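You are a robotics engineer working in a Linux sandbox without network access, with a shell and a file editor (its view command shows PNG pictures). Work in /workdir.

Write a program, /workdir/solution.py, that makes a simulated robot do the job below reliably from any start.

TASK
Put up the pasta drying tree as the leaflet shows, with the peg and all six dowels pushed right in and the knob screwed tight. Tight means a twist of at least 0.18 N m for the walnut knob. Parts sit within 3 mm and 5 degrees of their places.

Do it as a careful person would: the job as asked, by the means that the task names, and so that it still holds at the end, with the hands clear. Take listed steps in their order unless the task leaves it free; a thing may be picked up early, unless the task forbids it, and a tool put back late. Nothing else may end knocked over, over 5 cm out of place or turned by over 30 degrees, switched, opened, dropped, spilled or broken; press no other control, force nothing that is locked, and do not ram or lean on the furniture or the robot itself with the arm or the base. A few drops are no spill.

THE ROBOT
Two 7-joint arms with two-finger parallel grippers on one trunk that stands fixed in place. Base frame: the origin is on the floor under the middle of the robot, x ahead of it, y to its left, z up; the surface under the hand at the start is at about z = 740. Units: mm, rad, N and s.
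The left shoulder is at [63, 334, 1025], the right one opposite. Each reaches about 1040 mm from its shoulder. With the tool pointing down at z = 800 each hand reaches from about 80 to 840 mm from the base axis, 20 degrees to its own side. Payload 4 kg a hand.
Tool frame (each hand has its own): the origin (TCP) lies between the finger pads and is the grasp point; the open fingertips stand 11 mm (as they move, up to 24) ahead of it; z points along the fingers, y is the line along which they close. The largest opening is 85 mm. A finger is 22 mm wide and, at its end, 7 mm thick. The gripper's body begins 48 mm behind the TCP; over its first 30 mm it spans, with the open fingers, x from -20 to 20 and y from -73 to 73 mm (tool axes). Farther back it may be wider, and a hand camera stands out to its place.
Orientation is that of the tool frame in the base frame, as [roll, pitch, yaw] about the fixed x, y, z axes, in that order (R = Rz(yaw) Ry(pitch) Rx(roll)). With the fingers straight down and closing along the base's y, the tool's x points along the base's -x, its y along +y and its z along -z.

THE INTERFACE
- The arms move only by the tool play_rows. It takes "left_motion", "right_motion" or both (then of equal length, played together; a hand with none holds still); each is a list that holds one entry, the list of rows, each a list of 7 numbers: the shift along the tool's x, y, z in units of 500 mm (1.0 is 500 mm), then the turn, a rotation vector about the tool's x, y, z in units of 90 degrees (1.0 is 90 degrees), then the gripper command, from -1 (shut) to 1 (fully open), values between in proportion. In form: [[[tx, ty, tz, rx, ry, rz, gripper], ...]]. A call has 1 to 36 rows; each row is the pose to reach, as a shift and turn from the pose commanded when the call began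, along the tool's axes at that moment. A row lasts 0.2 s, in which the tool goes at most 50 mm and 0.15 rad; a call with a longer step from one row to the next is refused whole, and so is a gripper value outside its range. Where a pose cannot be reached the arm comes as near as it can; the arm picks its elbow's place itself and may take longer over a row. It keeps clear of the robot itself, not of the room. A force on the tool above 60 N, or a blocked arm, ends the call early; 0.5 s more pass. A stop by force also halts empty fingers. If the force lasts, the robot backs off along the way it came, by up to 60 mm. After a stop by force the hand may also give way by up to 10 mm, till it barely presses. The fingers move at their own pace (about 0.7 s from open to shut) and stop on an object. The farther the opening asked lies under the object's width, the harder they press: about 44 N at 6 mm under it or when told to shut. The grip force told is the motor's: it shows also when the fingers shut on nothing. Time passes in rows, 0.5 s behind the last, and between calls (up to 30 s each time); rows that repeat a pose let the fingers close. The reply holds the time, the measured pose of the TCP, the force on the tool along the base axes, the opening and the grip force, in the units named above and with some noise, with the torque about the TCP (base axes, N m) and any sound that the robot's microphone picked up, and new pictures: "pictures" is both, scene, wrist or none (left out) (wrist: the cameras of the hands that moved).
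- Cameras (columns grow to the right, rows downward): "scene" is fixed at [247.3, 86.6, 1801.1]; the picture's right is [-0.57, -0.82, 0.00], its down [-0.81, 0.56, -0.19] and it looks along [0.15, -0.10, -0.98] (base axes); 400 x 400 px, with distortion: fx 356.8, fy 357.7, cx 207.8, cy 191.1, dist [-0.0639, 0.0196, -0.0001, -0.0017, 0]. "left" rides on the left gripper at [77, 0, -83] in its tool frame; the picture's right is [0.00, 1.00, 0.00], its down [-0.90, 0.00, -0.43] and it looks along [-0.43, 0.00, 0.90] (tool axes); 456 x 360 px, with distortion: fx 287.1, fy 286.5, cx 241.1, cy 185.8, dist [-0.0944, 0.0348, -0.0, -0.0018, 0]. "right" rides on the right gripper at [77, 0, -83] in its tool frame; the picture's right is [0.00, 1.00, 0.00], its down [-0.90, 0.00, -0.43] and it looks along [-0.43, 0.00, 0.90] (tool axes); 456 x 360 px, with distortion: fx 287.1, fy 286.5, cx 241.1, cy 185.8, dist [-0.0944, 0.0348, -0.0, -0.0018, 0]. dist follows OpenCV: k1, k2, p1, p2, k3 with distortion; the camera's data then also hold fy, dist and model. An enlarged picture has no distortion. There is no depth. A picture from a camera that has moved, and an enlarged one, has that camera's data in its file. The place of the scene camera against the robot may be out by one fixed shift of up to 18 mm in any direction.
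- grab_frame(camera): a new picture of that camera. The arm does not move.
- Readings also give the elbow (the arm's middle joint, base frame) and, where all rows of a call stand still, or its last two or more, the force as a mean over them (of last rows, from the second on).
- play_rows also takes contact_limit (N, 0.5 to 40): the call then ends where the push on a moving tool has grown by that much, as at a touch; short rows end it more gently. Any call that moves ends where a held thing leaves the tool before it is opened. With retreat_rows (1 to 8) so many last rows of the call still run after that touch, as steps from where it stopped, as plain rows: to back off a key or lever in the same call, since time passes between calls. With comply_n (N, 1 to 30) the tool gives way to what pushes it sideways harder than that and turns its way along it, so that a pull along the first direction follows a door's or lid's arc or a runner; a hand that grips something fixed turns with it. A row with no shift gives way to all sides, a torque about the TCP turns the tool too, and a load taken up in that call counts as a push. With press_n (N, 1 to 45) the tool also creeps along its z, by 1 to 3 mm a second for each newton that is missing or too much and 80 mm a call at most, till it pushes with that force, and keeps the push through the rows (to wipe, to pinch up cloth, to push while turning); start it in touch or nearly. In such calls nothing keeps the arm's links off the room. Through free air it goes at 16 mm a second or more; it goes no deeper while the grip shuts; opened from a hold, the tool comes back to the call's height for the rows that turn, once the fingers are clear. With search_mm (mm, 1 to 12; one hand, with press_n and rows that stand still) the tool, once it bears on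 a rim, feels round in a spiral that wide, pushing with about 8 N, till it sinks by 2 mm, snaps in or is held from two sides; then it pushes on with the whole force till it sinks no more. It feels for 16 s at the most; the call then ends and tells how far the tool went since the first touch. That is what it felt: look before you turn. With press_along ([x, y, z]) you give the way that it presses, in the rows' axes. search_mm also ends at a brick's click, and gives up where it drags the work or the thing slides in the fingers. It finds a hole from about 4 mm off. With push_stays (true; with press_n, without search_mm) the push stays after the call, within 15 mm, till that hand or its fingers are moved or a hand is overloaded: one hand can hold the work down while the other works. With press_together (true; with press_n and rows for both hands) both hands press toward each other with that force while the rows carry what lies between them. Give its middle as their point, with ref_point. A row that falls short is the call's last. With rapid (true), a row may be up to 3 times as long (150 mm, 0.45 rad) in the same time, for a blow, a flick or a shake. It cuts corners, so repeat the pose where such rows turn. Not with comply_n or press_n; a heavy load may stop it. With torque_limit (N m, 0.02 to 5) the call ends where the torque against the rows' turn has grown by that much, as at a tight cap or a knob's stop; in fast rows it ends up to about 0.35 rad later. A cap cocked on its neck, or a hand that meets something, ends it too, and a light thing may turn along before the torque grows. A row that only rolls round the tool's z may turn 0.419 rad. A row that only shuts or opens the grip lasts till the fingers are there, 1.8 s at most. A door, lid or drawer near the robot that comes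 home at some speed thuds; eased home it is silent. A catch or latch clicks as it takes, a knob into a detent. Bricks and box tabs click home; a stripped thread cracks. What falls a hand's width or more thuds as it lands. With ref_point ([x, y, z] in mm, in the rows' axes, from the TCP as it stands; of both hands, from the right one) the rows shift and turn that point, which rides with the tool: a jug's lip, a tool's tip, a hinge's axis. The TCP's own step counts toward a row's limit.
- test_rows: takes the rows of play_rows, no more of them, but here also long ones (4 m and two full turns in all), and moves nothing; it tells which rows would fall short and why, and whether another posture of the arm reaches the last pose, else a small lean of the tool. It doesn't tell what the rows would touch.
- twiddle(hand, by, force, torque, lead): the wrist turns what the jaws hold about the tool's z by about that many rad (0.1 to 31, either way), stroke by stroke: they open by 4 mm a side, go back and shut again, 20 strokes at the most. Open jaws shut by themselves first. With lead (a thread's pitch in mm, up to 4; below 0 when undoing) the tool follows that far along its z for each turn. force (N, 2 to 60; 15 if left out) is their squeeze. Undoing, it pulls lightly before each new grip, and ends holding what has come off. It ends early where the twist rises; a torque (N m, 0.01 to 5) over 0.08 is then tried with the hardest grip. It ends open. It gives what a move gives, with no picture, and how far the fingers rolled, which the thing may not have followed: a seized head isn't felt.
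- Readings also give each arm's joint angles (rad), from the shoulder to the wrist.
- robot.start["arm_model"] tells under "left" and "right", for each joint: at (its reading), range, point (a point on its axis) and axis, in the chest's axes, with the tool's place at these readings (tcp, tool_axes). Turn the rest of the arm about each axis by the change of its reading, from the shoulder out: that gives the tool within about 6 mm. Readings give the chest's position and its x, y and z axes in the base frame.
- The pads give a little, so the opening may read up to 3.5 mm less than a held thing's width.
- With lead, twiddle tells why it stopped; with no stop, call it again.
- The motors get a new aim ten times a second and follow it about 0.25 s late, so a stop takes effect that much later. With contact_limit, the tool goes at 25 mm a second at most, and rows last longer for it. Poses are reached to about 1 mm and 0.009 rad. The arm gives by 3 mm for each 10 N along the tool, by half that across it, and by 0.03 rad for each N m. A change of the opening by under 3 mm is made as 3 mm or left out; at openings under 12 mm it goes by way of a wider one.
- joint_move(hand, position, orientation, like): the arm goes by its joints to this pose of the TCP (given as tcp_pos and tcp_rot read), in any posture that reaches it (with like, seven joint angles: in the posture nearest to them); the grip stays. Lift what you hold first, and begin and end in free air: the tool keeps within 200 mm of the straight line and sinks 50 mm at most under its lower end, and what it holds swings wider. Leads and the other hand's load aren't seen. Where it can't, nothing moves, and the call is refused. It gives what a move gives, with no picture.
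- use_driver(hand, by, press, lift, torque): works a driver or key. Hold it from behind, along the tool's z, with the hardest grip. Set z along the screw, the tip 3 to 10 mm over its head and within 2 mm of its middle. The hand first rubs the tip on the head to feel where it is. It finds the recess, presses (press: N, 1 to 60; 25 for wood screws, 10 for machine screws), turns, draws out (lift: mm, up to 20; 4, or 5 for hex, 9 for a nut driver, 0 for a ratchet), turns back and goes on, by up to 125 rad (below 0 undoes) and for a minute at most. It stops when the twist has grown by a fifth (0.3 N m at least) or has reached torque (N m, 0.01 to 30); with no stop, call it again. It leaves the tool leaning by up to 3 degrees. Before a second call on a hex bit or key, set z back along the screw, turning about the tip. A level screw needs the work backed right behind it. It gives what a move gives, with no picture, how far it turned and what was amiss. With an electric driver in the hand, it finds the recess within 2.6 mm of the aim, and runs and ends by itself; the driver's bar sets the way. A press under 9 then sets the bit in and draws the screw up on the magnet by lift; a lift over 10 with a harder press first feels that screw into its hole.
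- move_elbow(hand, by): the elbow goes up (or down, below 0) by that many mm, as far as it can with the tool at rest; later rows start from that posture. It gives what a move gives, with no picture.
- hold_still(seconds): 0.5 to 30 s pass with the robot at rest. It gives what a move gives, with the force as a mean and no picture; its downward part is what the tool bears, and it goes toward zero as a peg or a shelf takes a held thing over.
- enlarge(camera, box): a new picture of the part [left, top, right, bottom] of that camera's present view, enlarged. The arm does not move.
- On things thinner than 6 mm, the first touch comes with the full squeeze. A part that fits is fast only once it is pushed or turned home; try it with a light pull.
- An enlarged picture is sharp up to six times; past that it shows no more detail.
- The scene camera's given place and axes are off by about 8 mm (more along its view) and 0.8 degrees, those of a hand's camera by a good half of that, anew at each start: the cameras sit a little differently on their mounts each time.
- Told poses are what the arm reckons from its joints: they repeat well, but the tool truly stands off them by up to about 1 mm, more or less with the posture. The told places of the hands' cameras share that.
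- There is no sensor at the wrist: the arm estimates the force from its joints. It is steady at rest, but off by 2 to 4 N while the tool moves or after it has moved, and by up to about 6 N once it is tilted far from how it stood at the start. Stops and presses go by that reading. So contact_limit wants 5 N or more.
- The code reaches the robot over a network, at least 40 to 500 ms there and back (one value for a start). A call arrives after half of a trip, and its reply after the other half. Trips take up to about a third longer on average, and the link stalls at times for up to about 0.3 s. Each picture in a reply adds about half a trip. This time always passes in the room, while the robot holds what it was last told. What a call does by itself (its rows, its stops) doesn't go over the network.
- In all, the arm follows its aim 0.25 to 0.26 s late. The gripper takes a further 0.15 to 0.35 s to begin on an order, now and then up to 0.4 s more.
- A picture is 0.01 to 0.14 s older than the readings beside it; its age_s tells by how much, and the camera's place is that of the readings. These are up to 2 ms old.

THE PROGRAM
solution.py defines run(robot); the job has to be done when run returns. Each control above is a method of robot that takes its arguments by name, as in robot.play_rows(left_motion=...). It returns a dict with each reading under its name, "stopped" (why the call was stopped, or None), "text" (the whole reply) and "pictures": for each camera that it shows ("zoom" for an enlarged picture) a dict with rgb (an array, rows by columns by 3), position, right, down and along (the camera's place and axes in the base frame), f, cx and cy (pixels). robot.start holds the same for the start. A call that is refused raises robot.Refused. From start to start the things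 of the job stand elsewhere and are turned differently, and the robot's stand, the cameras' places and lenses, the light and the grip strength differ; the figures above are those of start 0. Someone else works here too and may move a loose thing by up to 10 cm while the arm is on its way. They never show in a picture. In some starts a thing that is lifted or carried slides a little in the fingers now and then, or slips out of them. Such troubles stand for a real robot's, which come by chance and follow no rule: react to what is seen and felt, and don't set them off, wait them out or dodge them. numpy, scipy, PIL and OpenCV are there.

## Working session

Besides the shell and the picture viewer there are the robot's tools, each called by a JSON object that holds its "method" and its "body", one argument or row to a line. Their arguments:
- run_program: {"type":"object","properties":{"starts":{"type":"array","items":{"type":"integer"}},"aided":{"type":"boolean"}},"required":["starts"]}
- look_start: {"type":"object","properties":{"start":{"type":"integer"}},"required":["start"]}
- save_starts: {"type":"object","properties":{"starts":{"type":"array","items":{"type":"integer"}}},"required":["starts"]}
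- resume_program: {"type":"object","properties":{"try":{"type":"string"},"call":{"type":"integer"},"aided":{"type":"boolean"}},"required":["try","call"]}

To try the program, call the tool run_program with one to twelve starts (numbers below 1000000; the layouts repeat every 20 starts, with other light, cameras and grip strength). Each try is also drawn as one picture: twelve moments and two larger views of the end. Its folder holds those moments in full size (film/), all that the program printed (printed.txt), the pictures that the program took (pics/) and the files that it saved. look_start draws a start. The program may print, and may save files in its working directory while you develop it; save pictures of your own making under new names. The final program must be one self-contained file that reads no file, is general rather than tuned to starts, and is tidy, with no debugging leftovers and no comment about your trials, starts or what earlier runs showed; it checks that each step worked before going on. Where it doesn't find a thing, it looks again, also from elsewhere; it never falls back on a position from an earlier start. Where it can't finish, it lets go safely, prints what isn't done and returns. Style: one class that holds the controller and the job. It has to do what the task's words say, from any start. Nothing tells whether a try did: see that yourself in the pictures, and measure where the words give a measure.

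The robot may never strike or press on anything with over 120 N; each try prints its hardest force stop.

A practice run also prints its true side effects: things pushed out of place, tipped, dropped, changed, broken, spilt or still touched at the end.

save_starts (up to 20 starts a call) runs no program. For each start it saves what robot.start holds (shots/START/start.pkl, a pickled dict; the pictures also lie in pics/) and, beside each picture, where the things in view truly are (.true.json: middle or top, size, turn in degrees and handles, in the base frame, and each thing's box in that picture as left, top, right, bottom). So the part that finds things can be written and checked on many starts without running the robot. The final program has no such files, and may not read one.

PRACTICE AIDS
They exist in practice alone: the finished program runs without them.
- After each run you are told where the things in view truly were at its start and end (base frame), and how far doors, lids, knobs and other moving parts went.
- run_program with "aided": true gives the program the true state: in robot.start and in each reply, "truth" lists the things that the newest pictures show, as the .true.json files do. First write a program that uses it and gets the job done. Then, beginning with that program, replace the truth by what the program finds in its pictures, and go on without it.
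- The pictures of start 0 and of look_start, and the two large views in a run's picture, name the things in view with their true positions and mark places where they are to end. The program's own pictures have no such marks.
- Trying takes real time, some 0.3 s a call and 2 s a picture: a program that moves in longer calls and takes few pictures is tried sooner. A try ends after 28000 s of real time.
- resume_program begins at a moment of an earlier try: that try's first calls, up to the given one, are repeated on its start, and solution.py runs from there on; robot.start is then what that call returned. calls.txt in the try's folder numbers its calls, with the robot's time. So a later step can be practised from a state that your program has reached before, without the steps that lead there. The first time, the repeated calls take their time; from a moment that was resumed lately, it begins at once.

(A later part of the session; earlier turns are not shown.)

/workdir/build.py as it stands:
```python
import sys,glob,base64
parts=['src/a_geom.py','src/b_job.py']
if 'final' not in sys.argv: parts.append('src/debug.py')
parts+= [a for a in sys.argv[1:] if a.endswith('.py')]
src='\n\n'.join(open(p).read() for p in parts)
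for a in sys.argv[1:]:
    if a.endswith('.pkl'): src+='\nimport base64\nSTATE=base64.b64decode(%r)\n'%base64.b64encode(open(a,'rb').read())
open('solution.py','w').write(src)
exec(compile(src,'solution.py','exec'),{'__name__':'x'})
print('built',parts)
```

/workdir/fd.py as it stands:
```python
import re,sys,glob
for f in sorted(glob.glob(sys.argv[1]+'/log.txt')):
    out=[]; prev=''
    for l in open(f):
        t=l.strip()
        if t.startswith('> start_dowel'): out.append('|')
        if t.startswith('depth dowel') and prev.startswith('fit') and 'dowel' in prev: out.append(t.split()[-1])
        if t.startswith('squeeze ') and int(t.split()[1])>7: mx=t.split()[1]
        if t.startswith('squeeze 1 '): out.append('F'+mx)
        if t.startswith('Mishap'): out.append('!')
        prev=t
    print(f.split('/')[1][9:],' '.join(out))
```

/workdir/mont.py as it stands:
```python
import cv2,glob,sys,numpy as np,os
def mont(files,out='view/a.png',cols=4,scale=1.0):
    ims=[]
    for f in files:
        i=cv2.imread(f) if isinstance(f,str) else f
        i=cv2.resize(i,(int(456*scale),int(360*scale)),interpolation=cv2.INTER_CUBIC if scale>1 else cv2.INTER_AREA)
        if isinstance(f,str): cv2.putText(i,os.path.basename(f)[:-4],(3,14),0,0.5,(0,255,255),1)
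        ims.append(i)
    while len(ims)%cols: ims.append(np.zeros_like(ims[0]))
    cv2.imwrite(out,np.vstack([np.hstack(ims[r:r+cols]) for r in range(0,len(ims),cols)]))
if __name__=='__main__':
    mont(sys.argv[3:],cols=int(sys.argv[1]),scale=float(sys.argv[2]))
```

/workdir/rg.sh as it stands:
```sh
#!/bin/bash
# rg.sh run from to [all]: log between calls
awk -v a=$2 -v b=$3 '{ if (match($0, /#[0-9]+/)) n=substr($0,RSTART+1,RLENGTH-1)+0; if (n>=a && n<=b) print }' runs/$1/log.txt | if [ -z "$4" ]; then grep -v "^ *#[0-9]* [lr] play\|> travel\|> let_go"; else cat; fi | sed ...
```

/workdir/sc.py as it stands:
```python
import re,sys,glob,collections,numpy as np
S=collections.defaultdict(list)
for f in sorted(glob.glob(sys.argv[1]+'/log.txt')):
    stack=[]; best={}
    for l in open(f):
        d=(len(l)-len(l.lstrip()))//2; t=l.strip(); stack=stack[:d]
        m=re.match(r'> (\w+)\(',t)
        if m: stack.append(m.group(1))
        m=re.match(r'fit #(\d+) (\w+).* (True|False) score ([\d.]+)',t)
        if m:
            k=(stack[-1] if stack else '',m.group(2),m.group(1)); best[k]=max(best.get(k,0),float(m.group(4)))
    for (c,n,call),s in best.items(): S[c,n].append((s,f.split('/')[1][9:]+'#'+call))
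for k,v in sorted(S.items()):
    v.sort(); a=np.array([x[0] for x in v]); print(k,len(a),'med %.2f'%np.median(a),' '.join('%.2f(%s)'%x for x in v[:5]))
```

```bash
cd /workdir && cat runs/043_start44/log.txt | cut -c1-200; ls runs/043_start44/o*.jpg; python3 mont.py 2 0.7 runs/043_start44/o*.jpg
```

```text
> check_peg() #591
  > free_hands() #591
    > travel(left, [ 290.  420. 1130.]) #591
    > travel(right, [ 290. -440. 1130.]) #591
  > peg_offset() #591
    > travel(right, [ 511.5  -73.6 1052.9]) #591
    fit #594 foot True score 0.77 at [517.   11.2 765.8] moved [-0.1 -1.5 -0.4] rot [0.1 0.1 0.2]
    fit #594 peg True score 0.74 at [524.4   9.2 786.7] moved [ 0.8 -0.4 -0.2] rot [ 0.1 -0.2 -0.4]
    depth peg 38.8
Error? no: peg offsets [np.float64(1.19)]
  > turn_tree([ -15.5   -0.  -169. ], -65.0) #594
    #595 r play [511.5, -73.7, 1052.4] F[-0.5, -0.8, -1.1] T[0.07, -0.15, -0.11] op 84.8/0 
    > travel(right, [ 516.9   11.5 1040. ]) #595
    fit #598 head True score 0.73 at [517.1  10.7 969.1] moved [ 0.2 -0.8  0.3] rot [-0.   0.  -0.6]
    > hold_tree(right, [517.1  10.7 995.3], 58) #598
      #599 r play [517.2, 10.7, 1030.1] F[-0.3, -0.7, -0.7] T[0.02, -0.05, 0.12] op 84.8/0 
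      #600 r play [517.6, 10.8, 995.0] F[-0.9, 0.7, 0.8] T[-0.13, 0.0, 0.07] op 84.8/0 {'contact_limit': 8.0}
      #601 r play [517.3, 11.3, 995.5] F[-0.9, -0.2, -1.1] T[0.01, -0.18, -0.18] op 58.0/41 
    #602 r play [517.3, 11.0, 995.5] F[-0.4, -1.2, -1.3] T[0.16, 0.06, -0.2] op 58.0/41 
    > let_go(right) #602
      #603 r play [517.3, 11.0, 995.5] F[-0.1, -1.4, -1.5] T[0.12, 0.01, -0.2] op 74.3/0 
      #604 r play [517.4, 11.0, 1040.2] F[-0.8, -1.7, -2.4] T[0.26, -0.12, -0.17] op 74.3/0 
  > peg_offset() #604
    > travel(right, [ 446.2  -39.2 1052.7]) #604
    fit #608 foot True score 0.80 at [516.3  11.6 765.9] moved [-0.6  0.7 -0.2] rot [-0.   0.1  1.7]
    fit #608 peg True score 0.71 at [519.7   4.6 786.8] moved [0.1 0.  0. ] rot [-0.   0.1 -0. ]
    depth peg 38.8
Error? no: peg offsets [np.float64(1.19), np.float64(1.22)]
  > nudge_peg(12) #608
    #609 r play [446.1, -39.2, 1052.8] F[0.8, -0.2, -0.9] T[0.02, 0.03, 0.17] op 0.0/32 
    > travel(right, [553.6 -64.4 816.7]) #609
    #613 r play [548.2, -53.1, 796.5] F[-1.6, -2.8, 0.1] T[0.16, -0.23, -0.32] op 0.0/33 
    #614 r play [544.0, -43.8, 796.7] F[2.0, -9.8, 3.0] T[0.18, -0.36, -0.38] op 0.0/31 {'contact_limit': 12.0}
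    #615 r play [551.0, -60.4, 816.7] F[1.0, -1.1, -1.3] T[0.21, 0.09, -0.28] op 0.0/33 
    #616 r play [551.0, -60.3, 816.7] F[1.0, -1.1, -1.3] T[0.22, 0.09, -0.27] op 50.0/0 
  > peg_offset() #616
    > travel(right, [ 447.2  -40.7 1052.5]) #616
    fit #622 foot True score 0.75 at [516.3  12.6 765.9] moved [-0.   1.1 -0. ] rot [-0.  -0.1  0.2]
    fit #622 peg True score 0.70 at [519.3   6.4 786.8] moved [-0.4  0.7  0.1] rot [-0.   0.1 -0.1]
    depth peg 39.6
Error? no: peg offsets [np.float64(1.19), np.float64(1.22), np.float64(0.42)]
> free_hands() #622
  > travel(left, [ 290.  420. 1130.]) #622
  #623 r play [447.1, -40.8, 1110.4] F[0.1, -0.2, -0.9] T[-0.05, 0.02, -0.07] op 50.0/0 
  > travel(right, [ 290. -440. 1130.]) #623
The tree is up.
runs/043_start44/o594.jpg
runs/043_start44/o598.jpg
runs/043_start44/o608.jpg
runs/043_start44/o622.jpg
```

View /workdir/view/a.png

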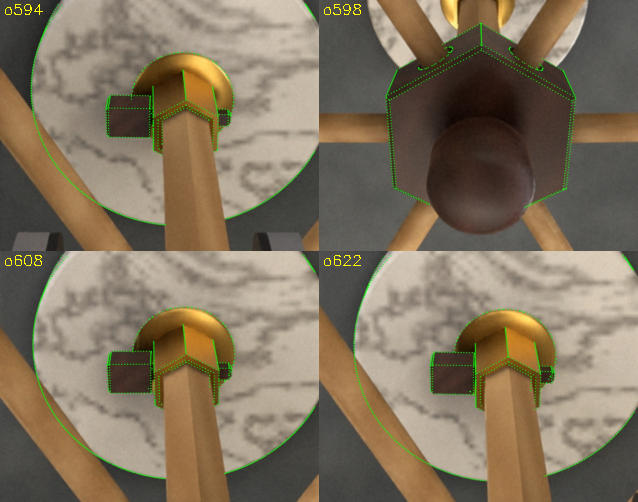

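```bash
cd /workdir && python3 build.py
```

```text
built ['src/a_geom.py', 'src/b_job.py', 'src/debug.py']
```

{"method": "run_program", "body": {
  "starts": [66,67,68,69,70,71,72,73,74,75,76,77]
}}

```text
start 66: the program ran to its end; ended at 1556 s after 668 calls; force stops 0; side effects: none; picture: runs/044_start66/film.png
truly, at the start (base frame, mm): marble foot middle [698.0, -56.0, 773.0], turned 46.0 degrees; beech post middle [640.0, -306.0, 751.0], turned -1.0 degrees; walnut peg middle [458.0, -311.0, 748.0], turned -97.0 degrees; walnut head middle [485.0, -19.0, 753.0], turned -54.0 degrees; beech dowel middle [579.0, 328.0, 761.0], turned -30.0 degrees; beech dowel middle [562.0, 299.0, 761.0], turned -30.0 degrees; beech dowel middle [545.0, 269.0, 761.0], turned -30.0 degrees; beech dowel middle [528.0, 240.0, 761.0], turned -30.0 degrees; beech dowel middle [511.0, 210.0, 761.0], turned -30.0 degrees; beech dowel middle [494.0, 181.0, 761.0], turned -30.0 degrees; walnut knob middle [770.0, -274.0, 754.0], turned -166.0 degrees; dowel rest middle [536.0, 254.0, 750.0], turned -120.0 degrees
truly, at the end (base frame, mm): marble foot middle [488.0, -48.0, 773.0], turned 26.0 degrees; beech post middle [488.0, -48.0, 880.0], turned -155.0 degrees; walnut peg middle [491.0, -54.0, 787.0], turned 26.0 degrees; walnut head middle [488.0, -48.0, 969.0], turned -155.0 degrees; beech dowel middle [536.0, 22.0, 969.0], turned -124.0 degrees; beech dowel middle [573.0, -55.0, 969.0], turned 175.0 degrees; beech dowel middle [525.0, -125.0, 970.0], turned 116.0 degrees; beech dowel middle [440.0, -118.0, 969.0], turned 55.0 degrees; beech dowel middle [403.0, -41.0, 969.0], turned -5.0 degrees; beech dowel middle [451.0, 28.0,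 969.0], turned 116.0 degrees; walnut knob middle [488.0, -48.0, 996.0], turned -129.0 degrees
calls 668 t 1555.6 tree ['foot', 'post', 'peg', 'head', 'knob', 'dowel 5', 'dowel 2', 'dowel 1', 'dowel 3', 'dowel 6', 'dowel 4']

start 67: the program ran to its end; ended at 1421 s after 618 calls; force stops 0; side effects: none; picture: runs/044_start67/film.png
truly, at the start (base frame, mm): marble foot middle [507.0, 45.0, 773.0], turned 124.0 degrees; beech post middle [582.0, -229.0, 751.0], turned -18.0 degrees; walnut peg middle [331.0, -193.0, 748.0], turned 178.0 degrees; walnut head middle [393.0, -126.0, 753.0], turned 175.0 degrees; beech dowel middle [601.0, 411.0, 761.0], turned -36.0 degrees; beech dowel middle [581.0, 384.0, 761.0], turned -36.0 degrees; beech dowel middle [561.0, 356.0, 761.0], turned -36.0 degrees; beech dowel middle [541.0, 329.0, 761.0], turned -36.0 degrees; beech dowel middle [521.0, 301.0, 761.0], turned -36.0 degrees; beech dowel middle [501.0, 274.0, 761.0], turned -36.0 degrees; walnut knob middle [404.0, -261.0, 754.0], turned -126.0 degrees; dowel rest middle [551.0, 342.0, 750.0], turned -126.0 degrees; leaflet middle [827.0, 79.0, 873.0], turned -94.0 degrees
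truly, at the end (base frame, mm): marble foot middle [509.0, 58.0, 773.0], turned -154.0 degrees; beech post middle [510.0, 58.0, 880.0], turned -155.0 degrees; walnut peg middle [512.0, 51.0, 787.0], turned 26.0 degrees; walnut head middle [510.0, 58.0, 969.0], turned -35.0 degrees; beech dowel middle [558.0, 128.0, 969.0], turned -124.0 degrees; beech dowel middle [594.0, 51.0, 970.0], turned 175.0 degrees; beech dowel middle [545.0, -20.0, 970.0], turned 115.0 degrees; beech dowel middle [461.0, -12.0, 970.0], turned 55.0 degrees; beech dowel middle [425.0, 65.0, 969.0], turned -5.0 degrees; beech dowel middle [474.0, 135.0, 969.0], turned -66.0 degrees; walnut knob middle [510.0, 58.0, 996.0], turned -24.0 degrees
calls 618 t 1421.5 tree ['foot', 'post', 'peg', 'head', 'knob', 'dowel 2', 'dowel 3', 'dowel 1', 'dowel 6', 'dowel 4', 'dowel 5']

start 68: the program ran to its end; ended at 2032 s after 722 calls; force stops 0; side effects: none; picture: runs/044_start68/film.png
truly, at the start (base frame, mm): marble foot middle [461.0, -30.0, 773.0], turned 129.0 degrees; beech post middle [587.0, -284.0, 751.0], turned -10.0 degrees; walnut peg middle [463.0, -177.0, 748.0], turned -90.0 degrees; walnut head middle [359.0, -387.0, 753.0], turned 56.0 degrees; beech dowel middle [457.0, 335.0, 761.0], turned 25.0 degrees; beech dowel middle [472.0, 304.0, 761.0], turned 25.0 degrees; beech dowel middle [486.0, 273.0, 761.0], turned 25.0 degrees; beech dowel middle [500.0, 242.0, 761.0], turned 25.0 degrees; beech dowel middle [514.0, 211.0, 761.0], turned 25.0 degrees; beech dowel middle [529.0, 181.0, 761.0], turned 25.0 degrees; walnut knob middle [477.0, -320.0, 754.0], turned -123.0 degrees; dowel rest middle [493.0, 257.0, 750.0], turned -65.0 degrees
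truly, at the end (base frame, mm): marble foot middle [504.0, -33.0, 773.0], turned -154.0 degrees; beech post middle [505.0, -33.0, 880.0], turned -155.0 degrees; walnut peg middle [507.0, -39.0, 787.0], turned 26.0 degrees; walnut head middle [504.0, -33.0, 969.0], turned -155.0 degrees; beech dowel middle [553.0, 36.0, 970.0], turned 54.0 degrees; beech dowel middle [589.0, -40.0, 969.0], turned -4.0 degrees; beech dowel middle [541.0, -110.0, 970.0], turned 116.0 degrees; beech dowel middle [456.0, -103.0, 969.0], turned 55.0 degrees; beech dowel middle [420.0, -26.0, 968.0], turned -5.0 degrees; beech dowel middle [469.0, 44.0, 969.0], turned -66.0 degrees; walnut knob middle [505.0, -33.0, 996.0], turned -90.0 degrees
calls 722 t 2031.5 tree ['foot', 'post', 'peg', 'head', 'knob', 'dowel 5', 'dowel 1', 'dowel 3', 'dowel 2', 'dowel 6', 'dowel 4']
Mishap: the foot is not where it was seen. #31
Mishap: there is no way to grip the peg. #133
Mishap: there is no way to grip the peg. #178 #722

start 69: the program ran to its end; ended at 1756 s after 701 calls; force stops 0; side effects: none; picture: runs/044_start69/film.png
truly, at the start (base frame, mm): marble foot middle [483.0, 66.0, 773.0], turned -111.0 degrees; beech post middle [612.0, -272.0, 751.0], turned 1.0 degrees; walnut peg middle [338.0, -10.0, 748.0], turned -42.0 degrees; walnut head middle [539.0, -298.0, 753.0], turned 153.0 degrees; beech dowel middle [478.0, 418.0, 761.0], turned 6.0 degrees; beech dowel middle [482.0, 384.0, 761.0], turned 6.0 degrees; beech dowel middle [486.0, 350.0, 761.0], turned 6.0 degrees; beech dowel middle [489.0, 316.0, 761.0], turned 6.0 degrees; beech dowel middle [493.0, 283.0, 761.0], turned 6.0 degrees; beech dowel middle [497.0, 249.0, 761.0], turned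 6.0 degrees; walnut knob middle [539.0, -429.0, 754.0], turned -29.0 degrees; dowel rest middle [488.0, 333.0, 750.0], turned -84.0 degrees; leaflet middle [783.0, 120.0, 873.0], turned -98.0 degrees
truly, at the end (base frame, mm): marble foot middle [489.0, 25.0, 773.0], turned -154.0 degrees; beech post middle [489.0, 25.0, 880.0], turned -155.0 degrees; walnut peg middle [492.0, 19.0, 787.0], turned 26.0 degrees; walnut head middle [489.0, 25.0, 969.0], turned 145.0 degrees; beech dowel middle [538.0, 94.0, 969.0], turned 55.0 degrees; beech dowel middle [574.0, 16.0, 970.0], turned -6.0 degrees; beech dowel middle [525.0, -52.0, 969.0], turned -65.0 degrees; beech dowel middle [441.0, -45.0, 969.0], turned -124.0 degrees; beech dowel middle [405.0, 33.0, 969.0], turned 174.0 degrees; beech dowel middle [454.0, 102.0, 969.0], turned 115.0 degrees; walnut knob middle [489.0, 25.0, 996.0], turned 90.0 degrees; dowel rest middle [487.0, 334.0, 750.0], turned -83.0 degrees
calls 700 t 1756.3 tree ['foot', 'post', 'peg', 'head', 'knob', 'dowel 1', 'dowel 3', 'dowel 2', 'dowel 4', 'dowel 6', 'dowel 5']
Mishap: the head has left the fingers. #173 #700

start 70: the program ran to its end; ended at 1578 s after 682 calls; force stops 0; side effects: none; picture: runs/044_start70/film.png
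truly, at the start (base frame, mm): marble foot middle [484.0, 18.0, 773.0], turned -78.0 degrees; beech post middle [664.0, -264.0, 751.0], turned 9.0 degrees; walnut peg middle [572.0, -205.0, 748.0], turned -124.0 degrees; walnut head middle [388.0, -232.0, 753.0], turned 42.0 degrees; beech dowel middle [466.0, 357.0, 761.0], turned -3.0 degrees; beech dowel middle [464.0, 323.0, 761.0], turned -3.0 degrees; beech dowel middle [462.0, 289.0, 761.0], turned -3.0 degrees; beech dowel middle [460.0, 255.0, 761.0], turned -3.0 degrees; beech dowel middle [458.0, 221.0, 761.0], turned -3.0 degrees; beech dowel middle [456.0, 187.0, 761.0], turned -3.0 degrees; walnut knob middle [567.0, -373.0, 754.0], turned 71.0 degrees; dowel rest middle [461.0, 271.0, 750.0], turned -93.0 degrees; leaflet middle [857.0, 129.0, 873.0], turned -74.0 degrees
truly, at the end (base frame, mm): marble foot middle [487.0, -31.0, 773.0], turned -153.0 degrees; beech post middle [487.0, -31.0, 880.0], turned -154.0 degrees; walnut peg middle [489.0, -37.0, 787.0], turned 26.0 degrees; beech dowel middle [535.0, 39.0, 970.0], turned 55.0 degrees; beech dowel middle [572.0, -37.0, 970.0], turned -4.0 degrees; beech dowel middle [523.0, -108.0, 969.0], turned -65.0 degrees; beech dowel middle [439.0, -101.0, 969.0], turned -124.0 degrees; beech dowel middle [402.0, -24.0, 969.0], turned 175.0 degrees; beech dowel middle [451.0, 47.0, 968.0], turned 115.0 degrees; dowel rest middle [461.0, 271.0, 750.0], turned -93.0 degrees
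calls 682 t 1577.5 tree ['foot', 'post', 'peg', 'head', 'knob', 'dowel 4', 'dowel 2', 'dowel 1', 'dowel 3', 'dowel 6', 'dowel 5']

start 71: the program ran to its end; ended at 1535 s after 587 calls; force stops 0; side effects: none; picture: runs/044_start71/film.png
truly, at the start (base frame, mm): marble foot middle [500.0, -39.0, 773.0], turned 36.0 degrees; beech post middle [517.0, -282.0, 751.0], turned -13.0 degrees; walnut peg middle [315.0, -171.0, 748.0], turned 131.0 degrees; walnut head middle [421.0, -462.0, 753.0], turned -82.0 degrees; beech dowel middle [464.0, 297.0, 761.0], turned 32.0 degrees; beech dowel middle [482.0, 268.0, 761.0], turned 32.0 degrees; beech dowel middle [500.0, 239.0, 761.0], turned 32.0 degrees; beech dowel middle [518.0, 210.0, 761.0], turned 32.0 degrees; beech dowel middle [536.0, 181.0, 761.0], turned 32.0 degrees; beech dowel middle [554.0, 152.0, 761.0], turned 32.0 degrees; walnut knob middle [365.0, -317.0, 754.0], turned -31.0 degrees; dowel rest middle [509.0, 224.0, 750.0], turned -58.0 degrees
truly, at the end (base frame, mm): marble foot middle [504.0, -36.0, 773.0], turned 26.0 degrees; beech post middle [504.0, -36.0, 880.0], turned -155.0 degrees; walnut peg middle [507.0, -42.0, 787.0], turned 26.0 degrees; walnut head middle [504.0, -36.0, 969.0], turned 85.0 degrees; beech dowel middle [552.0, 34.0, 969.0], turned 55.0 degrees; beech dowel middle [588.0, -42.0, 969.0], turned -4.0 degrees; beech dowel middle [540.0, -113.0, 969.0], turned -65.0 degrees; beech dowel middle [455.0, -106.0, 969.0], turned 55.0 degrees; beech dowel middle [419.0, -30.0, 969.0], turned -4.0 degrees; beech dowel middle [467.0, 41.0, 968.0], turned -64.0 degrees; walnut knob middle [504.0, -36.0, 996.0], turned 31.0 degrees
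calls 587 t 1534.7 tree ['foot', 'post', 'peg', 'head', 'knob', 'dowel 6', 'dowel 1', 'dowel 2', 'dowel 3', 'dowel 5', 'dowel 4']

start 72: the program ran to its end; ended at 1594 s after 632 calls; force stops 0; side effects: none; picture: runs/044_start72/film.png
truly, at the start (base frame, mm): marble foot middle [414.0, -73.0, 773.0], turned -136.0 degrees; beech post middle [535.0, -368.0, 751.0], turned -14.0 degrees; walnut peg middle [379.0, -285.0, 748.0], turned 6.0 degrees; walnut head middle [607.0, -93.0, 753.0], turned 42.0 degrees; beech dowel middle [536.0, 302.0, 761.0], turned -31.0 degrees; beech dowel middle [518.0, 272.0, 761.0], turned -31.0 degrees; beech dowel middle [501.0, 243.0, 761.0], turned -31.0 degrees; beech dowel middle [483.0, 214.0, 761.0], turned -31.0 degrees; beech dowel middle [466.0, 185.0, 761.0], turned -31.0 degrees; beech dowel middle [448.0, 156.0, 761.0], turned -31.0 degrees; walnut knob middle [451.0, -235.0, 754.0], turned 67.0 degrees; dowel rest middle [492.0, 228.0, 750.0], turned -121.0 degrees
truly, at the end (base frame, mm): marble foot middle [415.0, -67.0, 773.0], turned -103.0 degrees; beech post middle [416.0, -67.0, 880.0], turned -103.0 degrees; walnut peg middle [422.0, -69.0, 787.0], turned 77.0 degrees; walnut head middle [416.0, -67.0, 969.0], turned 136.0 degrees; beech dowel middle [392.0, 14.0, 969.0], turned -74.0 degrees; beech dowel middle [474.0, -5.0, 969.0], turned -133.0 degrees; beech dowel middle [498.0, -87.0, 969.0], turned -14.0 degrees; beech dowel middle [440.0, -149.0, 969.0], turned -74.0 degrees; beech dowel middle [357.0, -129.0, 969.0], turned -134.0 degrees; beech dowel middle [333.0, -48.0, 968.0], turned 167.0 degrees; walnut knob middle [416.0, -67.0, 996.0], turned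 -38.0 degrees
calls 632 t 1593.6 tree ['foot', 'post', 'peg', 'head', 'knob', 'dowel 5', 'dowel 1', 'dowel 2', 'dowel 3', 'dowel 6', 'dowel 4']
Mishap: the head has left the fingers. #149 #632

start 73: the program ran to its end; ended at 1483 s after 612 calls; force stops 0; side effects: none; picture: runs/044_start73/film.png
truly, at the start (base frame, mm): marble foot middle [531.0, 109.0, 773.0], turned 75.0 degrees; beech post middle [570.0, -153.0, 751.0], turned -2.0 degrees; walnut peg middle [485.0, -45.0, 748.0], turned 108.0 degrees; walnut head middle [647.0, -104.0, 753.0], turned 180.0 degrees; beech dowel middle [528.0, 510.0, 761.0], turned 10.0 degrees; beech dowel middle [534.0, 477.0, 761.0], turned 10.0 degrees; beech dowel middle [540.0, 443.0, 761.0], turned 10.0 degrees; beech dowel middle [546.0, 410.0, 761.0], turned 10.0 degrees; beech dowel middle [552.0, 376.0, 761.0], turned 10.0 degrees; beech dowel middle [558.0, 343.0, 761.0], turned 10.0 degrees; walnut knob middle [628.0, -197.0, 754.0], turned 101.0 degrees; dowel rest middle [543.0, 426.0, 750.0], turned -80.0 degrees
truly, at the end (base frame, mm): marble foot middle [442.0, 91.0, 773.0], turned 26.0 degrees; beech post middle [442.0, 91.0, 880.0], turned -154.0 degrees; walnut peg middle [445.0, 85.0, 787.0], turned 26.0 degrees; walnut head middle [442.0, 91.0, 969.0], turned 145.0 degrees; beech dowel middle [490.0, 162.0, 970.0], turned -124.0 degrees; beech dowel middle [527.0, 84.0, 969.0], turned 176.0 degrees; beech dowel middle [479.0, 14.0, 969.0], turned 116.0 degrees; beech dowel middle [395.0, 20.0, 969.0], turned 56.0 degrees; beech dowel middle [357.0, 96.0, 969.0], turned -3.0 degrees; beech dowel middle [406.0, 168.0, 969.0], turned -65.0 degrees; walnut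 knob middle [442.0, 91.0, 996.0], turned 66.0 degrees
calls 612 t 1482.8 tree ['foot', 'post', 'peg', 'head', 'knob', 'dowel 3', 'dowel 4', 'dowel 2', 'dowel 1', 'dowel 6', 'dowel 5']

start 74: the program ran to its end; ended at 1794 s after 749 calls; force stops 0; side effects: none; picture: runs/044_start74/film.png
truly, at the start (base frame, mm): marble foot middle [498.0, 34.0, 773.0], turned -151.0 degrees; beech post middle [481.0, -239.0, 751.0], turned 21.0 degrees; walnut peg middle [285.0, -158.0, 748.0], turned 109.0 degrees; walnut head middle [645.0, -137.0, 753.0], turned 82.0 degrees; beech dowel middle [366.0, 405.0, 761.0], turned 4.0 degrees; beech dowel middle [368.0, 371.0, 761.0], turned 4.0 degrees; beech dowel middle [370.0, 337.0, 761.0], turned 4.0 degrees; beech dowel middle [373.0, 303.0, 761.0], turned 4.0 degrees; beech dowel middle [375.0, 269.0, 761.0], turned 4.0 degrees; beech dowel middle [378.0, 235.0, 761.0], turned 4.0 degrees; walnut knob middle [264.0, -289.0, 754.0], turned 168.0 degrees; dowel rest middle [372.0, 319.0, 750.0], turned -86.0 degrees
truly, at the end (base frame, mm): marble foot middle [499.0, 44.0, 773.0], turned -153.0 degrees; beech post middle [499.0, 44.0, 880.0], turned -154.0 degrees; walnut peg middle [502.0, 37.0, 787.0], turned 27.0 degrees; walnut head middle [499.0, 44.0, 969.0], turned 85.0 degrees; beech dowel middle [548.0, 113.0, 970.0], turned 55.0 degrees; beech dowel middle [584.0, 37.0, 970.0], turned -4.0 degrees; beech dowel middle [536.0, -33.0, 970.0], turned -64.0 degrees; beech dowel middle [450.0, -26.0, 967.0], turned -125.0 degrees; beech dowel middle [415.0, 50.0, 969.0], turned 176.0 degrees; beech dowel middle [463.0, 120.0, 969.0], turned 116.0 degrees; walnut knob middle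 [500.0, 44.0, 996.0], turned -145.0 degrees; dowel rest middle [372.0, 320.0, 750.0], turned -86.0 degrees
calls 749 t 1793.6 tree ['foot', 'post', 'peg', 'head', 'knob', 'dowel 4', 'dowel 1', 'dowel 2', 'dowel 3', 'dowel 6', 'dowel 5']

start 75: the program ran to its end; ended at 1530 s after 635 calls; force stops 0; side effects: none; picture: runs/044_start75/film.png
truly, at the start (base frame, mm): marble foot middle [636.0, -106.0, 773.0], turned -80.0 degrees; beech post middle [722.0, -359.0, 751.0], turned -25.0 degrees; walnut peg middle [501.0, -118.0, 748.0], turned -33.0 degrees; walnut head middle [458.0, -427.0, 753.0], turned -136.0 degrees; beech dowel middle [618.0, 258.0, 761.0], turned -16.0 degrees; beech dowel middle [609.0, 225.0, 761.0], turned -16.0 degrees; beech dowel middle [600.0, 192.0, 761.0], turned -16.0 degrees; beech dowel middle [591.0, 159.0, 761.0], turned -16.0 degrees; beech dowel middle [582.0, 126.0, 761.0], turned -16.0 degrees; beech dowel middle [572.0, 94.0, 761.0], turned -16.0 degrees; walnut knob middle [430.0, -244.0, 754.0], turned 71.0 degrees; dowel rest middle [595.0, 175.0, 750.0], turned -106.0 degrees
truly, at the end (base frame, mm): marble foot middle [434.0, -12.0, 773.0], turned -154.0 degrees; beech post middle [434.0, -12.0, 880.0], turned -155.0 degrees; walnut peg middle [437.0, -18.0, 787.0], turned 26.0 degrees; walnut head middle [434.0, -12.0, 969.0], turned 145.0 degrees; beech dowel middle [482.0, 58.0, 969.0], turned -125.0 degrees; beech dowel middle [519.0, -19.0, 969.0], turned 175.0 degrees; beech dowel middle [470.0, -89.0, 969.0], turned 115.0 degrees; beech dowel middle [386.0, -82.0, 970.0], turned 56.0 degrees; beech dowel middle [349.0, -5.0, 969.0], turned -4.0 degrees; beech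 dowel middle [397.0, 65.0, 969.0], turned -64.0 degrees; walnut knob middle [434.0, -12.0, 996.0], turned -114.0 degrees
calls 635 t 1530.3 tree ['foot', 'post', 'peg', 'head', 'knob', 'dowel 6', 'dowel 4', 'dowel 1', 'dowel 2', 'dowel 5', 'dowel 3']

start 76: the program ran to its end; ended at 1407 s after 592 calls; force stops 0; side effects: none; picture: runs/044_start76/film.png
truly, at the start (base frame, mm): marble foot middle [336.0, 45.0, 773.0], turned -164.0 degrees; beech post middle [567.0, -304.0, 751.0], turned 19.0 degrees; walnut peg middle [309.0, -287.0, 748.0], turned 85.0 degrees; walnut head middle [500.0, -58.0, 753.0], turned -89.0 degrees; beech dowel middle [503.0, 397.0, 761.0], turned -20.0 degrees; beech dowel middle [491.0, 366.0, 761.0], turned -20.0 degrees; beech dowel middle [479.0, 334.0, 761.0], turned -20.0 degrees; beech dowel middle [468.0, 302.0, 761.0], turned -20.0 degrees; beech dowel middle [456.0, 270.0, 761.0], turned -20.0 degrees; beech dowel middle [444.0, 238.0, 761.0], turned -20.0 degrees; walnut knob middle [382.0, -394.0, 754.0], turned -80.0 degrees; dowel rest middle [473.0, 317.0, 750.0], turned -110.0 degrees; leaflet middle [757.0, 14.0, 873.0], turned -90.0 degrees
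truly, at the end (base frame, mm): marble foot middle [337.0, 50.0, 773.0], turned -153.0 degrees; beech post middle [337.0, 50.0, 880.0], turned -154.0 degrees; walnut peg middle [340.0, 44.0, 787.0], turned 27.0 degrees; walnut head middle [337.0, 50.0, 969.0], turned 26.0 degrees; beech dowel middle [385.0, 120.0, 970.0], turned -125.0 degrees; beech dowel middle [422.0, 44.0, 969.0], turned -4.0 degrees; beech dowel middle [373.0, -27.0, 970.0], turned -65.0 degrees; beech dowel middle [289.0, -20.0, 969.0], turned -124.0 degrees; beech dowel middle [252.0, 57.0, 969.0], turned 175.0 degrees; beech dowel middle [299.0, 126.0, 969.0], turned 117.0 degrees; walnut knob middle [337.0, 50.0, 996.0], turned -72.0 degrees; dowel rest middle [473.0, 318.0, 750.0], turned -110.0 degrees
calls 592 t 1407.2 tree ['foot', 'post', 'peg', 'head', 'knob', 'dowel 4', 'dowel 2', 'dowel 3', 'dowel 1', 'dowel 5', 'dowel 6']

start 77: the program ran to its end; ended at 1570 s after 656 calls; force stops 0; side effects: none; picture: runs/044_start77/film.png
truly, at the start (base frame, mm): marble foot middle [620.0, 22.0, 773.0], turned -138.0 degrees; beech post middle [679.0, -227.0, 751.0], turned 7.0 degrees; walnut peg middle [429.0, -160.0, 748.0], turned -147.0 degrees; walnut head middle [565.0, -197.0, 753.0], turned 43.0 degrees; beech dowel middle [507.0, 360.0, 761.0], turned -19.0 degrees; beech dowel middle [496.0, 328.0, 761.0], turned -19.0 degrees; beech dowel middle [485.0, 296.0, 761.0], turned -19.0 degrees; beech dowel middle [473.0, 264.0, 761.0], turned -19.0 degrees; beech dowel middle [462.0, 232.0, 761.0], turned -19.0 degrees; beech dowel middle [451.0, 200.0, 761.0], turned -19.0 degrees; walnut knob middle [432.0, -363.0, 754.0], turned -55.0 degrees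; dowel rest middle [479.0, 279.0, 750.0], turned -109.0 degrees; leaflet middle [921.0, -69.0, 873.0], turned -84.0 degrees
truly, at the end (base frame, mm): marble foot middle [518.0, -17.0, 773.0], turned -153.0 degrees; beech post middle [518.0, -17.0, 880.0], turned -154.0 degrees; walnut peg middle [521.0, -23.0, 787.0], turned 26.0 degrees; walnut head middle [518.0, -18.0, 969.0], turned 25.0 degrees; beech dowel middle [566.0, 53.0, 969.0], turned 56.0 degrees; beech dowel middle [603.0, -25.0, 969.0], turned -5.0 degrees; beech dowel middle [555.0, -94.0, 969.0], turned -64.0 degrees; beech dowel middle [470.0, -87.0, 969.0], turned -125.0 degrees; beech dowel middle [434.0, -11.0, 969.0], turned 175.0 degrees; beech dowel middle [482.0, 59.0, 969.0], turned 115.0 degrees; walnut knob middle [518.0, -17.0, 996.0], turned 34.0 degrees
calls 656 t 1570.2 tree ['foot', 'post', 'peg', 'head', 'knob', 'dowel 1', 'dowel 2', 'dowel 3', 'dowel 4', 'dowel 6', 'dowel 5']
```

```bash
cd /workdir && for s in 66 67 68 69 70 71 72 73 74 75 76 77; do echo -n "$s: "; grep -A6 '> peg_offset' runs/044_start$s/log.txt | grep 'depth peg' | awk '{printf "%s ", $3}'; echo; done; python3 fd.py 'runs/044*'; python3 sc.py 'runs/044*' | cut -c1-190
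```

```text
66: 39.7 38.7 38.8 39.7 
67: 39.6 39.1 39.1 39.6 
68: 39.6 38.8 38.8 39.6 
69: 39.6 38.8 38.8 39.6 
70: 39.6 38.9 38.9 39.7 
71: 39.6 39.1 39.1 39.7 
72: 39.6 39.2 
73: 39.6 39.1 39.1 39.6 
74: 39.6 39.0 39.0 39.6 
75: 39.7 38.7 38.7 39.6 
76: 39.6 39.2 39.2 39.6 
77: 39.6 39.0 39.1 39.6 
66 | F22 9.4 F29 19.0 | F22 19.2 | F22 19.5 | F22 7.3 F33 19.2 | F22 20.0 | F22 9.4 F29 19.3
67 | F18 19.1 | F18 19.3 | F18 7.9 F29 19.9 | F18 19.9 | F18 6.7 F33 20.0 | F18 18.6 F25 18.8
68 ! ! ! | F20 19.1 | F20 19.6 | F20 19.6 | F20 7.3 F33 19.0 | F20 7.5 F29 19.5 | F20 19.9
69 ! | F23 19.3 | F23 19.6 | F23 7.0 F33 18.8 | F23 19.4 | F18 5.0 19.5 | F23 11.4 F29 19.8
70 | F19 10.5 F29 19.8 | F19 8.1 F33 19.7 | F19 9.4 F29 19.1 | F19 4.9 F45 20.0 | F19 7.3 F29 18.9 | F19 7.8 F29 19.9
71 | F20 8.6 F29 19.3 | F20 6.8 F29 18.9 | F20 19.5 | F18 19.6 | F20 7.0 F29 19.6 | F20 19.4
72 ! | F25 10.5 F33 18.8 | F25 19.1 | F25 19.2 | F25 19.4 | F25 19.6 | F25 19.7
73 | F22 19.5 | F24 7.7 F37 18.9 | F24 7.3 F33 19.0 | F25 19.4 | F25 19.8 | F25 11.0 F33 18.9
74 | F20 7.6 F33 18.5 | F19 6.7 F33 18.6 | F20 5.0 18.8 F21 19.3 | F20 8.0 F29 19.0 | F20 6.7 F29 18.6 | F20 19.6
75 | F22 18.6 F29 18.4 | F22 7.3 F33 19.0 | F22 7.3 F33 18.9 | F18 19.9 | F22 20.0 | F22 19.4
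76 | F21 7.3 F33 18.6 | F21 19.1 | F21 6.7 F37 18.8 | F18 19.8 | F21 11.9 F29 19.7 | F21 19.7
77 | F20 11.1 F29 18.8 | F21 8.2 F33 18.8 | F20 19.2 | F20 18.5 F25 19.7 | F20 19.1 | F20 5.0 18.8 F25 18.6
('brace', 'head') 72 med 0.81 0.77(70#515) 0.77(74#301) 0.77(75#291) 0.77(75#560) 0.78(70#291)
('dowel_end', 'dowel') 41 med 0.95 0.91(71#481) 0.91(74#338) 0.91(74#410) 0.91(74#570) 0.92(71#307)
('finish_dowel', 'dowel') 113 med 0.89 0.78(74#356) 0.79(74#428) 0.81(69#660) 0.81(71#325) 0.81(72#352)
('finish_dowel', 'head') 113 med 0.69 0.52(72#463) 0.54(72#408) 0.54(72#518) 0.54(72#620) 0.56(72#570)
('fit_knob', 'head') 12 med 0.81 0.70(66#249) 0.77(70#199) 0.79(76#168) 0.80(68#313) 0.80(75#198)
('fit_knob', 'knob') 12 med 0.76 0.65(66#249) 0.65(70#199) 0.72(67#209) 0.73(72#274) 0.74(76#168)
('hold_post', 'foot') 12 med 0.88 0.82(72#113) 0.85(69#137) 0.86(71#103) 0.86(73#111) 0.86(74#105)
('line_up', 'dowel') 75 med 0.89 0.68(74#321) 0.75(72#315) 0.76(71#464) 0.76(72#555) 0.77(72#312)
('line_up', 'foot') 27 med 0.91 0.69(66#162) 0.69(67#130) 0.69(68#245) 0.70(73#117) 0.71(70#122)
('line_up', 'head') 100 med 0.80 0.69(72#505) 0.69(72#555) 0.69(72#607) 0.70(66#195) 0.70(66#238)
('line_up', 'knob') 12 med 0.78 0.71(66#238) 0.74(72#263) 0.75(73#172) 0.76(76#157) 0.77(68#302)
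('line_up', 'peg') 12 med 0.65 0.59(66#162) 0.61(68#245) 0.63(72#119) 0.63(73#117) 0.65(67#130)
('line_up', 'post') 28 med 0.81 0.71(66#195) 0.74(73#149) 0.75(70#157) 0.75(72#84) 0.76(72#234)
('peg_offset', 'foot') 46 med 0.81 0.68(66#666) 0.69(74#747) 0.72(66#638) 0.72(70#651) 0.75(68#720)
('peg_offset', 'peg') 46 med 0.80 0.65(66#666) 0.66(70#680) 0.67(66#180) 0.67(66#652) 0.70(70#140)
('pick', 'dowel') 146 med 0.92 0.74(71#458) 0.75(74#313) 0.77(69#498) 0.77(74#618) 0.78(71#529)
('pick', 'foot') 18 med 0.94 0.90(66#64) 0.90(66#68) 0.91(67#42) 0.91(68#73) 0.92(72#40)
('pick', 'head') 39 med 0.78 0.16(66#38) 0.18(74#140) 0.19(74#132) 0.63(66#184) 0.63(66#46)
('pick', 'knob') 34 med 0.69 0.45(70#169) 0.54(74#242) 0.58(70#173) 0.60(66#207) 0.61(66#231)
('pick', 'peg') 31 med 0.78 0.38(75#102) 0.65(70#104) 0.66(66#145) 0.68(67#113) 0.69(68#227)
('pick', 'post') 24 med 0.94 0.91(66#102) 0.91(66#106) 0.91(70#80) 0.91(76#60) 0.92(70#76)
('push_in', 'foot') 30 med 0.85 0.71(66#167) 0.73(73#122) 0.74(70#127) 0.74(71#114) 0.74(75#137)
('push_in', 'head') 12 med 0.80 0.69(66#200) 0.74(73#154) 0.75(70#162) 0.76(72#239) 0.77(74#235)
('push_in', 'peg') 15 med 0.59 0.48(66#167) 0.53(69#148) 0.56(70#127) 0.57(67#144) 0.57(75#137)
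('push_in', 'post') 27 med 0.80 0.71(66#200) 0.71(70#162) 0.73(66#119) 0.73(72#239) 0.75(74#235)
('turn_tree', 'head') 82 med 0.74 0.65(66#509) 0.66(66#560) 0.66(72#526) 0.67(66#432) 0.67(68#569)
```

```bash
cd /workdir && W=190 ./rg.sh 044_start68 1 260 | head -150
```

```text
> survey() #5
> search(left, ..) #5
seen #9 {'dowel 1': [486.0, 270.0, 761.0], 'dowel 2': [499.0, 239.0, 761.0], 'dowel 3': [457.0, 331.0, 761.0], 'dowel 4': [513.0, 208.0, 761.0], 'dowel 5': [471.0, 301.0, 761.0], 'dowel 6': 
> study(left, ..) #9
seen #12 {}
> study(left, ..) #12
> search(right, ..) #13
seen #17 {'foot': [459.0, -24.0, 766.0], 'head': [361.0, -379.0, 753.0], 'knob': [478.0, -310.0, 754.0], 'peg': [463.0, -169.0, 748.0], 'post': [587.0, -270.0, 751.0]}
> study(right, ..) #17
seen #20 {}
> study(right, ..) #20
> search(left, ..) #21
> search(right, ..) #21
> fit_foot() #21
> calibrate(right) #21
foot #24 True 0.88 [463.83 -35.18 737.27] -81.2
foot #27 True 0.83 [456.79 -35.67 737.18] -81.0
foot #31 False 0.12 [447.89 -41.13 731.29] -82.0
!! the foot is not where it was seen
Mishap: the foot is not where it was seen. #31
> take_stock() #31
> free_hands() #31
> survey() #33
> search(left, ..) #33
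seen #37 {'dowel 1': [487.0, 270.0, 761.0], 'dowel 2': [500.0, 238.0, 761.0], 'dowel 3': [514.0, 207.0, 761.0], 'dowel 4': [528.0, 176.0, 761.0], 'dowel 5': [459.0, 331.0, 761.0], 'dowel 6':
> study(left, ..) #37
seen #40 {}
> study(left, ..) #40
> search(right, ..) #41
seen #45 {'foot': [542.0, -77.0, 766.0], 'head': [362.0, -379.0, 753.0], 'knob': [478.0, -311.0, 754.0], 'peg': [464.0, -169.0, 748.0], 'post': [587.0, -272.0, 751.0]}
> study(right, ..) #45
seen #48 {}
> study(right, ..) #48
> search(left, ..) #49
> search(right, ..) #49
> fit_foot() #49
> calibrate(right) #49
foot #52 True 0.88 [547.4  -89.15 737.34] 100.2
foot #55 True 0.84 [540.32 -89.38 737.28] 100.6
foot #61 True 0.94 [542.65 -81.27 736.02] 100.6
foot #65 True 0.9 [546.62 -79.96 736.66] 100.6
mount [ 4.4   1.2  -3.95] [0.38 0.01 0.52] foot [543.69 -84.95 740.  ] -140.0
> set_foot() #65
> carry(right, foot, .., ..) #65
> pick(right, foot, .., ..) #65
fit #69 foot True score 0.94 at [543.8 -84.7 766.2] moved [0.1 0.2 0.2] rot [-0.1  0.   0.2]
fit #69 foot True score 0.94 at [543.8 -84.7 766.2] moved [-0. -0.  0.] rot [-0.  0. -0.]
fit #73 foot True score 0.91 at [543.8 -84.6 766.4] moved [0.  0.2 0.3] rot [ 0.   0.  -0.1]
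> put_down(right, [500. -40. 740.]) #75
> calibrate(left) #81
foot #84 True 0.86 [501.91 -38.56 737.19] -65.2
foot #87 True 0.86 [500.03 -38.75 737.15] -65.2
foot #91 True 0.95 [502.68 -42.18 737.88] -65.4
foot #95 True 0.89 [502.27 -41.22 737.05] -65.4
mount [-1.65  2.6  -2.55] [ 0.27  0.03 -0.16] foot [501.11 -40.06 740.  ] -65.1
> search(left, ..) #95
seen #99 {'dowel 1': [486.0, 269.0, 761.0], 'dowel 2': [516.0, 207.0, 761.0], 'dowel 3': [502.0, 238.0, 761.0], 'dowel 4': [459.0, 331.0, 761.0], 'dowel 5': [529.0, 175.0, 761.0], 'dowel 6':
> study(left, ..) #99
seen #102 {}
> study(left, ..) #102
> fit_post() #103
> bring(right, post, 10) #103
> pick(right, post, .., ..) #103
fit #107 post True score 0.29 at [ 591.7 -254.7  751.3] moved [ -31.5 -207.9    0.3] rot [  0.   -0.  179.3]
fit #107 post True score 0.95 at [ 586.7 -284.4  751.6] moved [ 33.  195.1   0.3] rot [  0.  -0. 180.]
fit #111 post True score 0.95 at [ 586.9 -284.7  751.7] moved [ 0.1 -0.2  0.1] rot [-0.   0.   0.1]
> push_in(.., (6, 12, 18), 38.5) #116
> line_up(..) #116
fit #119 post True score 0.89 at [501.3 -40.4 930.5] moved [-1.1 -0.5  0.1] rot [-0.2  0.2  0. ]
fit #119 foot True score 0.93 at [501.  -40.6 766.1] moved [-0.1 -0.5  0.1] rot [-0.  -0.   0.3]
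fit #124 post True score 0.81 at [501.4 -40.5 880.3] moved [-0.1 -0.4  0.1] rot [-0.1  0.1 -0. ]
fit #124 foot True score 0.89 at [500.8 -40.6 766.1] moved [-0.1 -0.1  0. ] rot [-0.1  0.   0.1]
depth post 39.8
> fit_peg() #126
> bring(right, peg, 8) #126
> pick(right, peg, .., ..) #126
fit #133 peg True score 0.23 at [ 461.9 -174.4  748.2] moved [-2.5 -2.   0.2] rot [0. 0. 6.]
fit #133 peg True score 0.76 at [ 462.4 -177.7  748.2] moved [ 0.6 -7.  -0.1] rot [-0.   0.1 -6.6]
!! there is no way to grip the peg
Mishap: there is no way to grip the peg. #133
> take_stock() #133
> free_hands() #133
> find_tree() #135
> survey() #145
> search(left, ..) #145
seen #149 {'dowel 1': [516.0, 208.0, 761.0], 'dowel 2': [502.0, 238.0, 761.0], 'dowel 3': [490.0, 270.0, 761.0], 'dowel 4': [531.0, 177.0, 761.0], 'dowel 5': [473.0, 300.0, 761.0], 'dowel 6'
> study(left, ..) #149
seen #152 {}
> study(left, ..) #152
> search(right, ..) #153
seen #157 {'head': [360.0, -386.0, 753.0], 'knob': [478.0, -318.0, 754.0], 'peg': [465.0, -175.0, 760.0]}
> study(right, ..) #157
settled #168 peg score 0.71 at [ 462.4 -176.4  749. ] axis [ 1.   -0.01 -0.  ]
seen #171 {}
> study(right, ..) #171
> search(left, ..) #172
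> search(right, ..) #172
> fit_peg() #172
> bring(right, peg, 8) #172
> pick(right, peg, .., ..) #172
fit #178 peg True score 0.81 at [ 462.  -177.8  748.7] moved [-0.4 -1.4 -0.3] rot [-0.   0.1  0. ]
fit #178 peg True score 0.81 at [ 462.1 -177.8  748.7] moved [ 0.  -0.  -0.1] rot [-0.   0.1 -0. ]
!! there is no way to grip the peg
Mishap: there is no way to grip the peg. #178
> take_stock() #178
> free_hands() #178
> find_tree() #180
> survey() #190
> search(left, ..) #190
seen #194 {'dowel 1': [516.0, 208.0, 761.0], 'dowel 2': [487.0, 269.0, 761.0], 'dowel 3': [502.0, 238.0, 761.0], 'dowel 4': [457.0, 330.0, 761.0], 'dowel 5': [531.0, 176.0, 761.0], 'dowel 6'
> study(left, ..) #194
seen #197 {}
> study(left, ..) #197
> search(right, ..) #198
seen #202 {'head': [361.0, -385.0, 753.0], 'knob': [479.0, -317.0, 754.0], 'peg': [466.0, -174.0, 748.0]}
> study(right, ..) #202
settled #213 peg score 0.77 at [ 462.5 -176.5  749.1] axis [ 1.   -0.01 -0.01]
seen #216 {}
> study(right, ..) #216
> search(left, ..) #217
> search(right, ..) #217
> fit_peg() #217
> bring(right, peg, 8) #217
> pick(right, peg, .., ..) #217
fit #223 peg True score 0.80 at [ 462.  -177.9  748.6] moved [-0.5 -1.3 -0.5] rot [-0.1  0.   0. ]
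fit #223 peg True score 0.80 at [ 462.2 -177.9  748.4] moved [ 0.1 -0.  -0.1] rot [-0. -0.  0.]
fit #227 peg True score 0.69 at [ 462.4 -177.6  748.4] moved [ 0.2  0.3 -0. ] rot [ 0.  -0.1  0. ]
> hold_post(114.99295187107327) #234
fit #239 foot True score 0.89 at [501.  -40.5 766. ] moved [ 1.1 -0.7  0. ] rot [-0.3 -0.2 -0. ]
> hold_tree(left, [501.7 -28.9 849. ], 22) #239
> push_in(.., (11, 16, 22), 12) #242
> line_up(..) #242
fit #245 peg True score 0.61 at [524.  -89.9 787.3] moved [0.2 0.5 0. ] rot [ 0.2  0.  -0. ]
fit #245 peg False score 0.61 at [524.  -89.9 787.3] moved [0. 0. 0.] rot [-0. -0.  0.]
fit #245 foot True score 0.69 at [500.6 -41.  766.2] moved [-0.4 -0.5  0.2] rot [ 0.1  0.1 -0. ]
fit #250 peg True score 0.49 at [502.7 -45.8 787.1] moved [-0.1 -0.  -0.6] rot [-0.5 -0.3  0.1]
fit #250 peg True score 0.61 at [501.6 -42.3 783.3] moved [-1.   3.4 -5.5] rot [-3.1 -1.2 -0.1]
fit #250 foot True score 0.78 at [500.3 -39.5 766.2] moved [-0.3  1.5  0. ] rot [ 0.1 -0.   0.1]
depth peg 43.2
> peg_offset() #258
```

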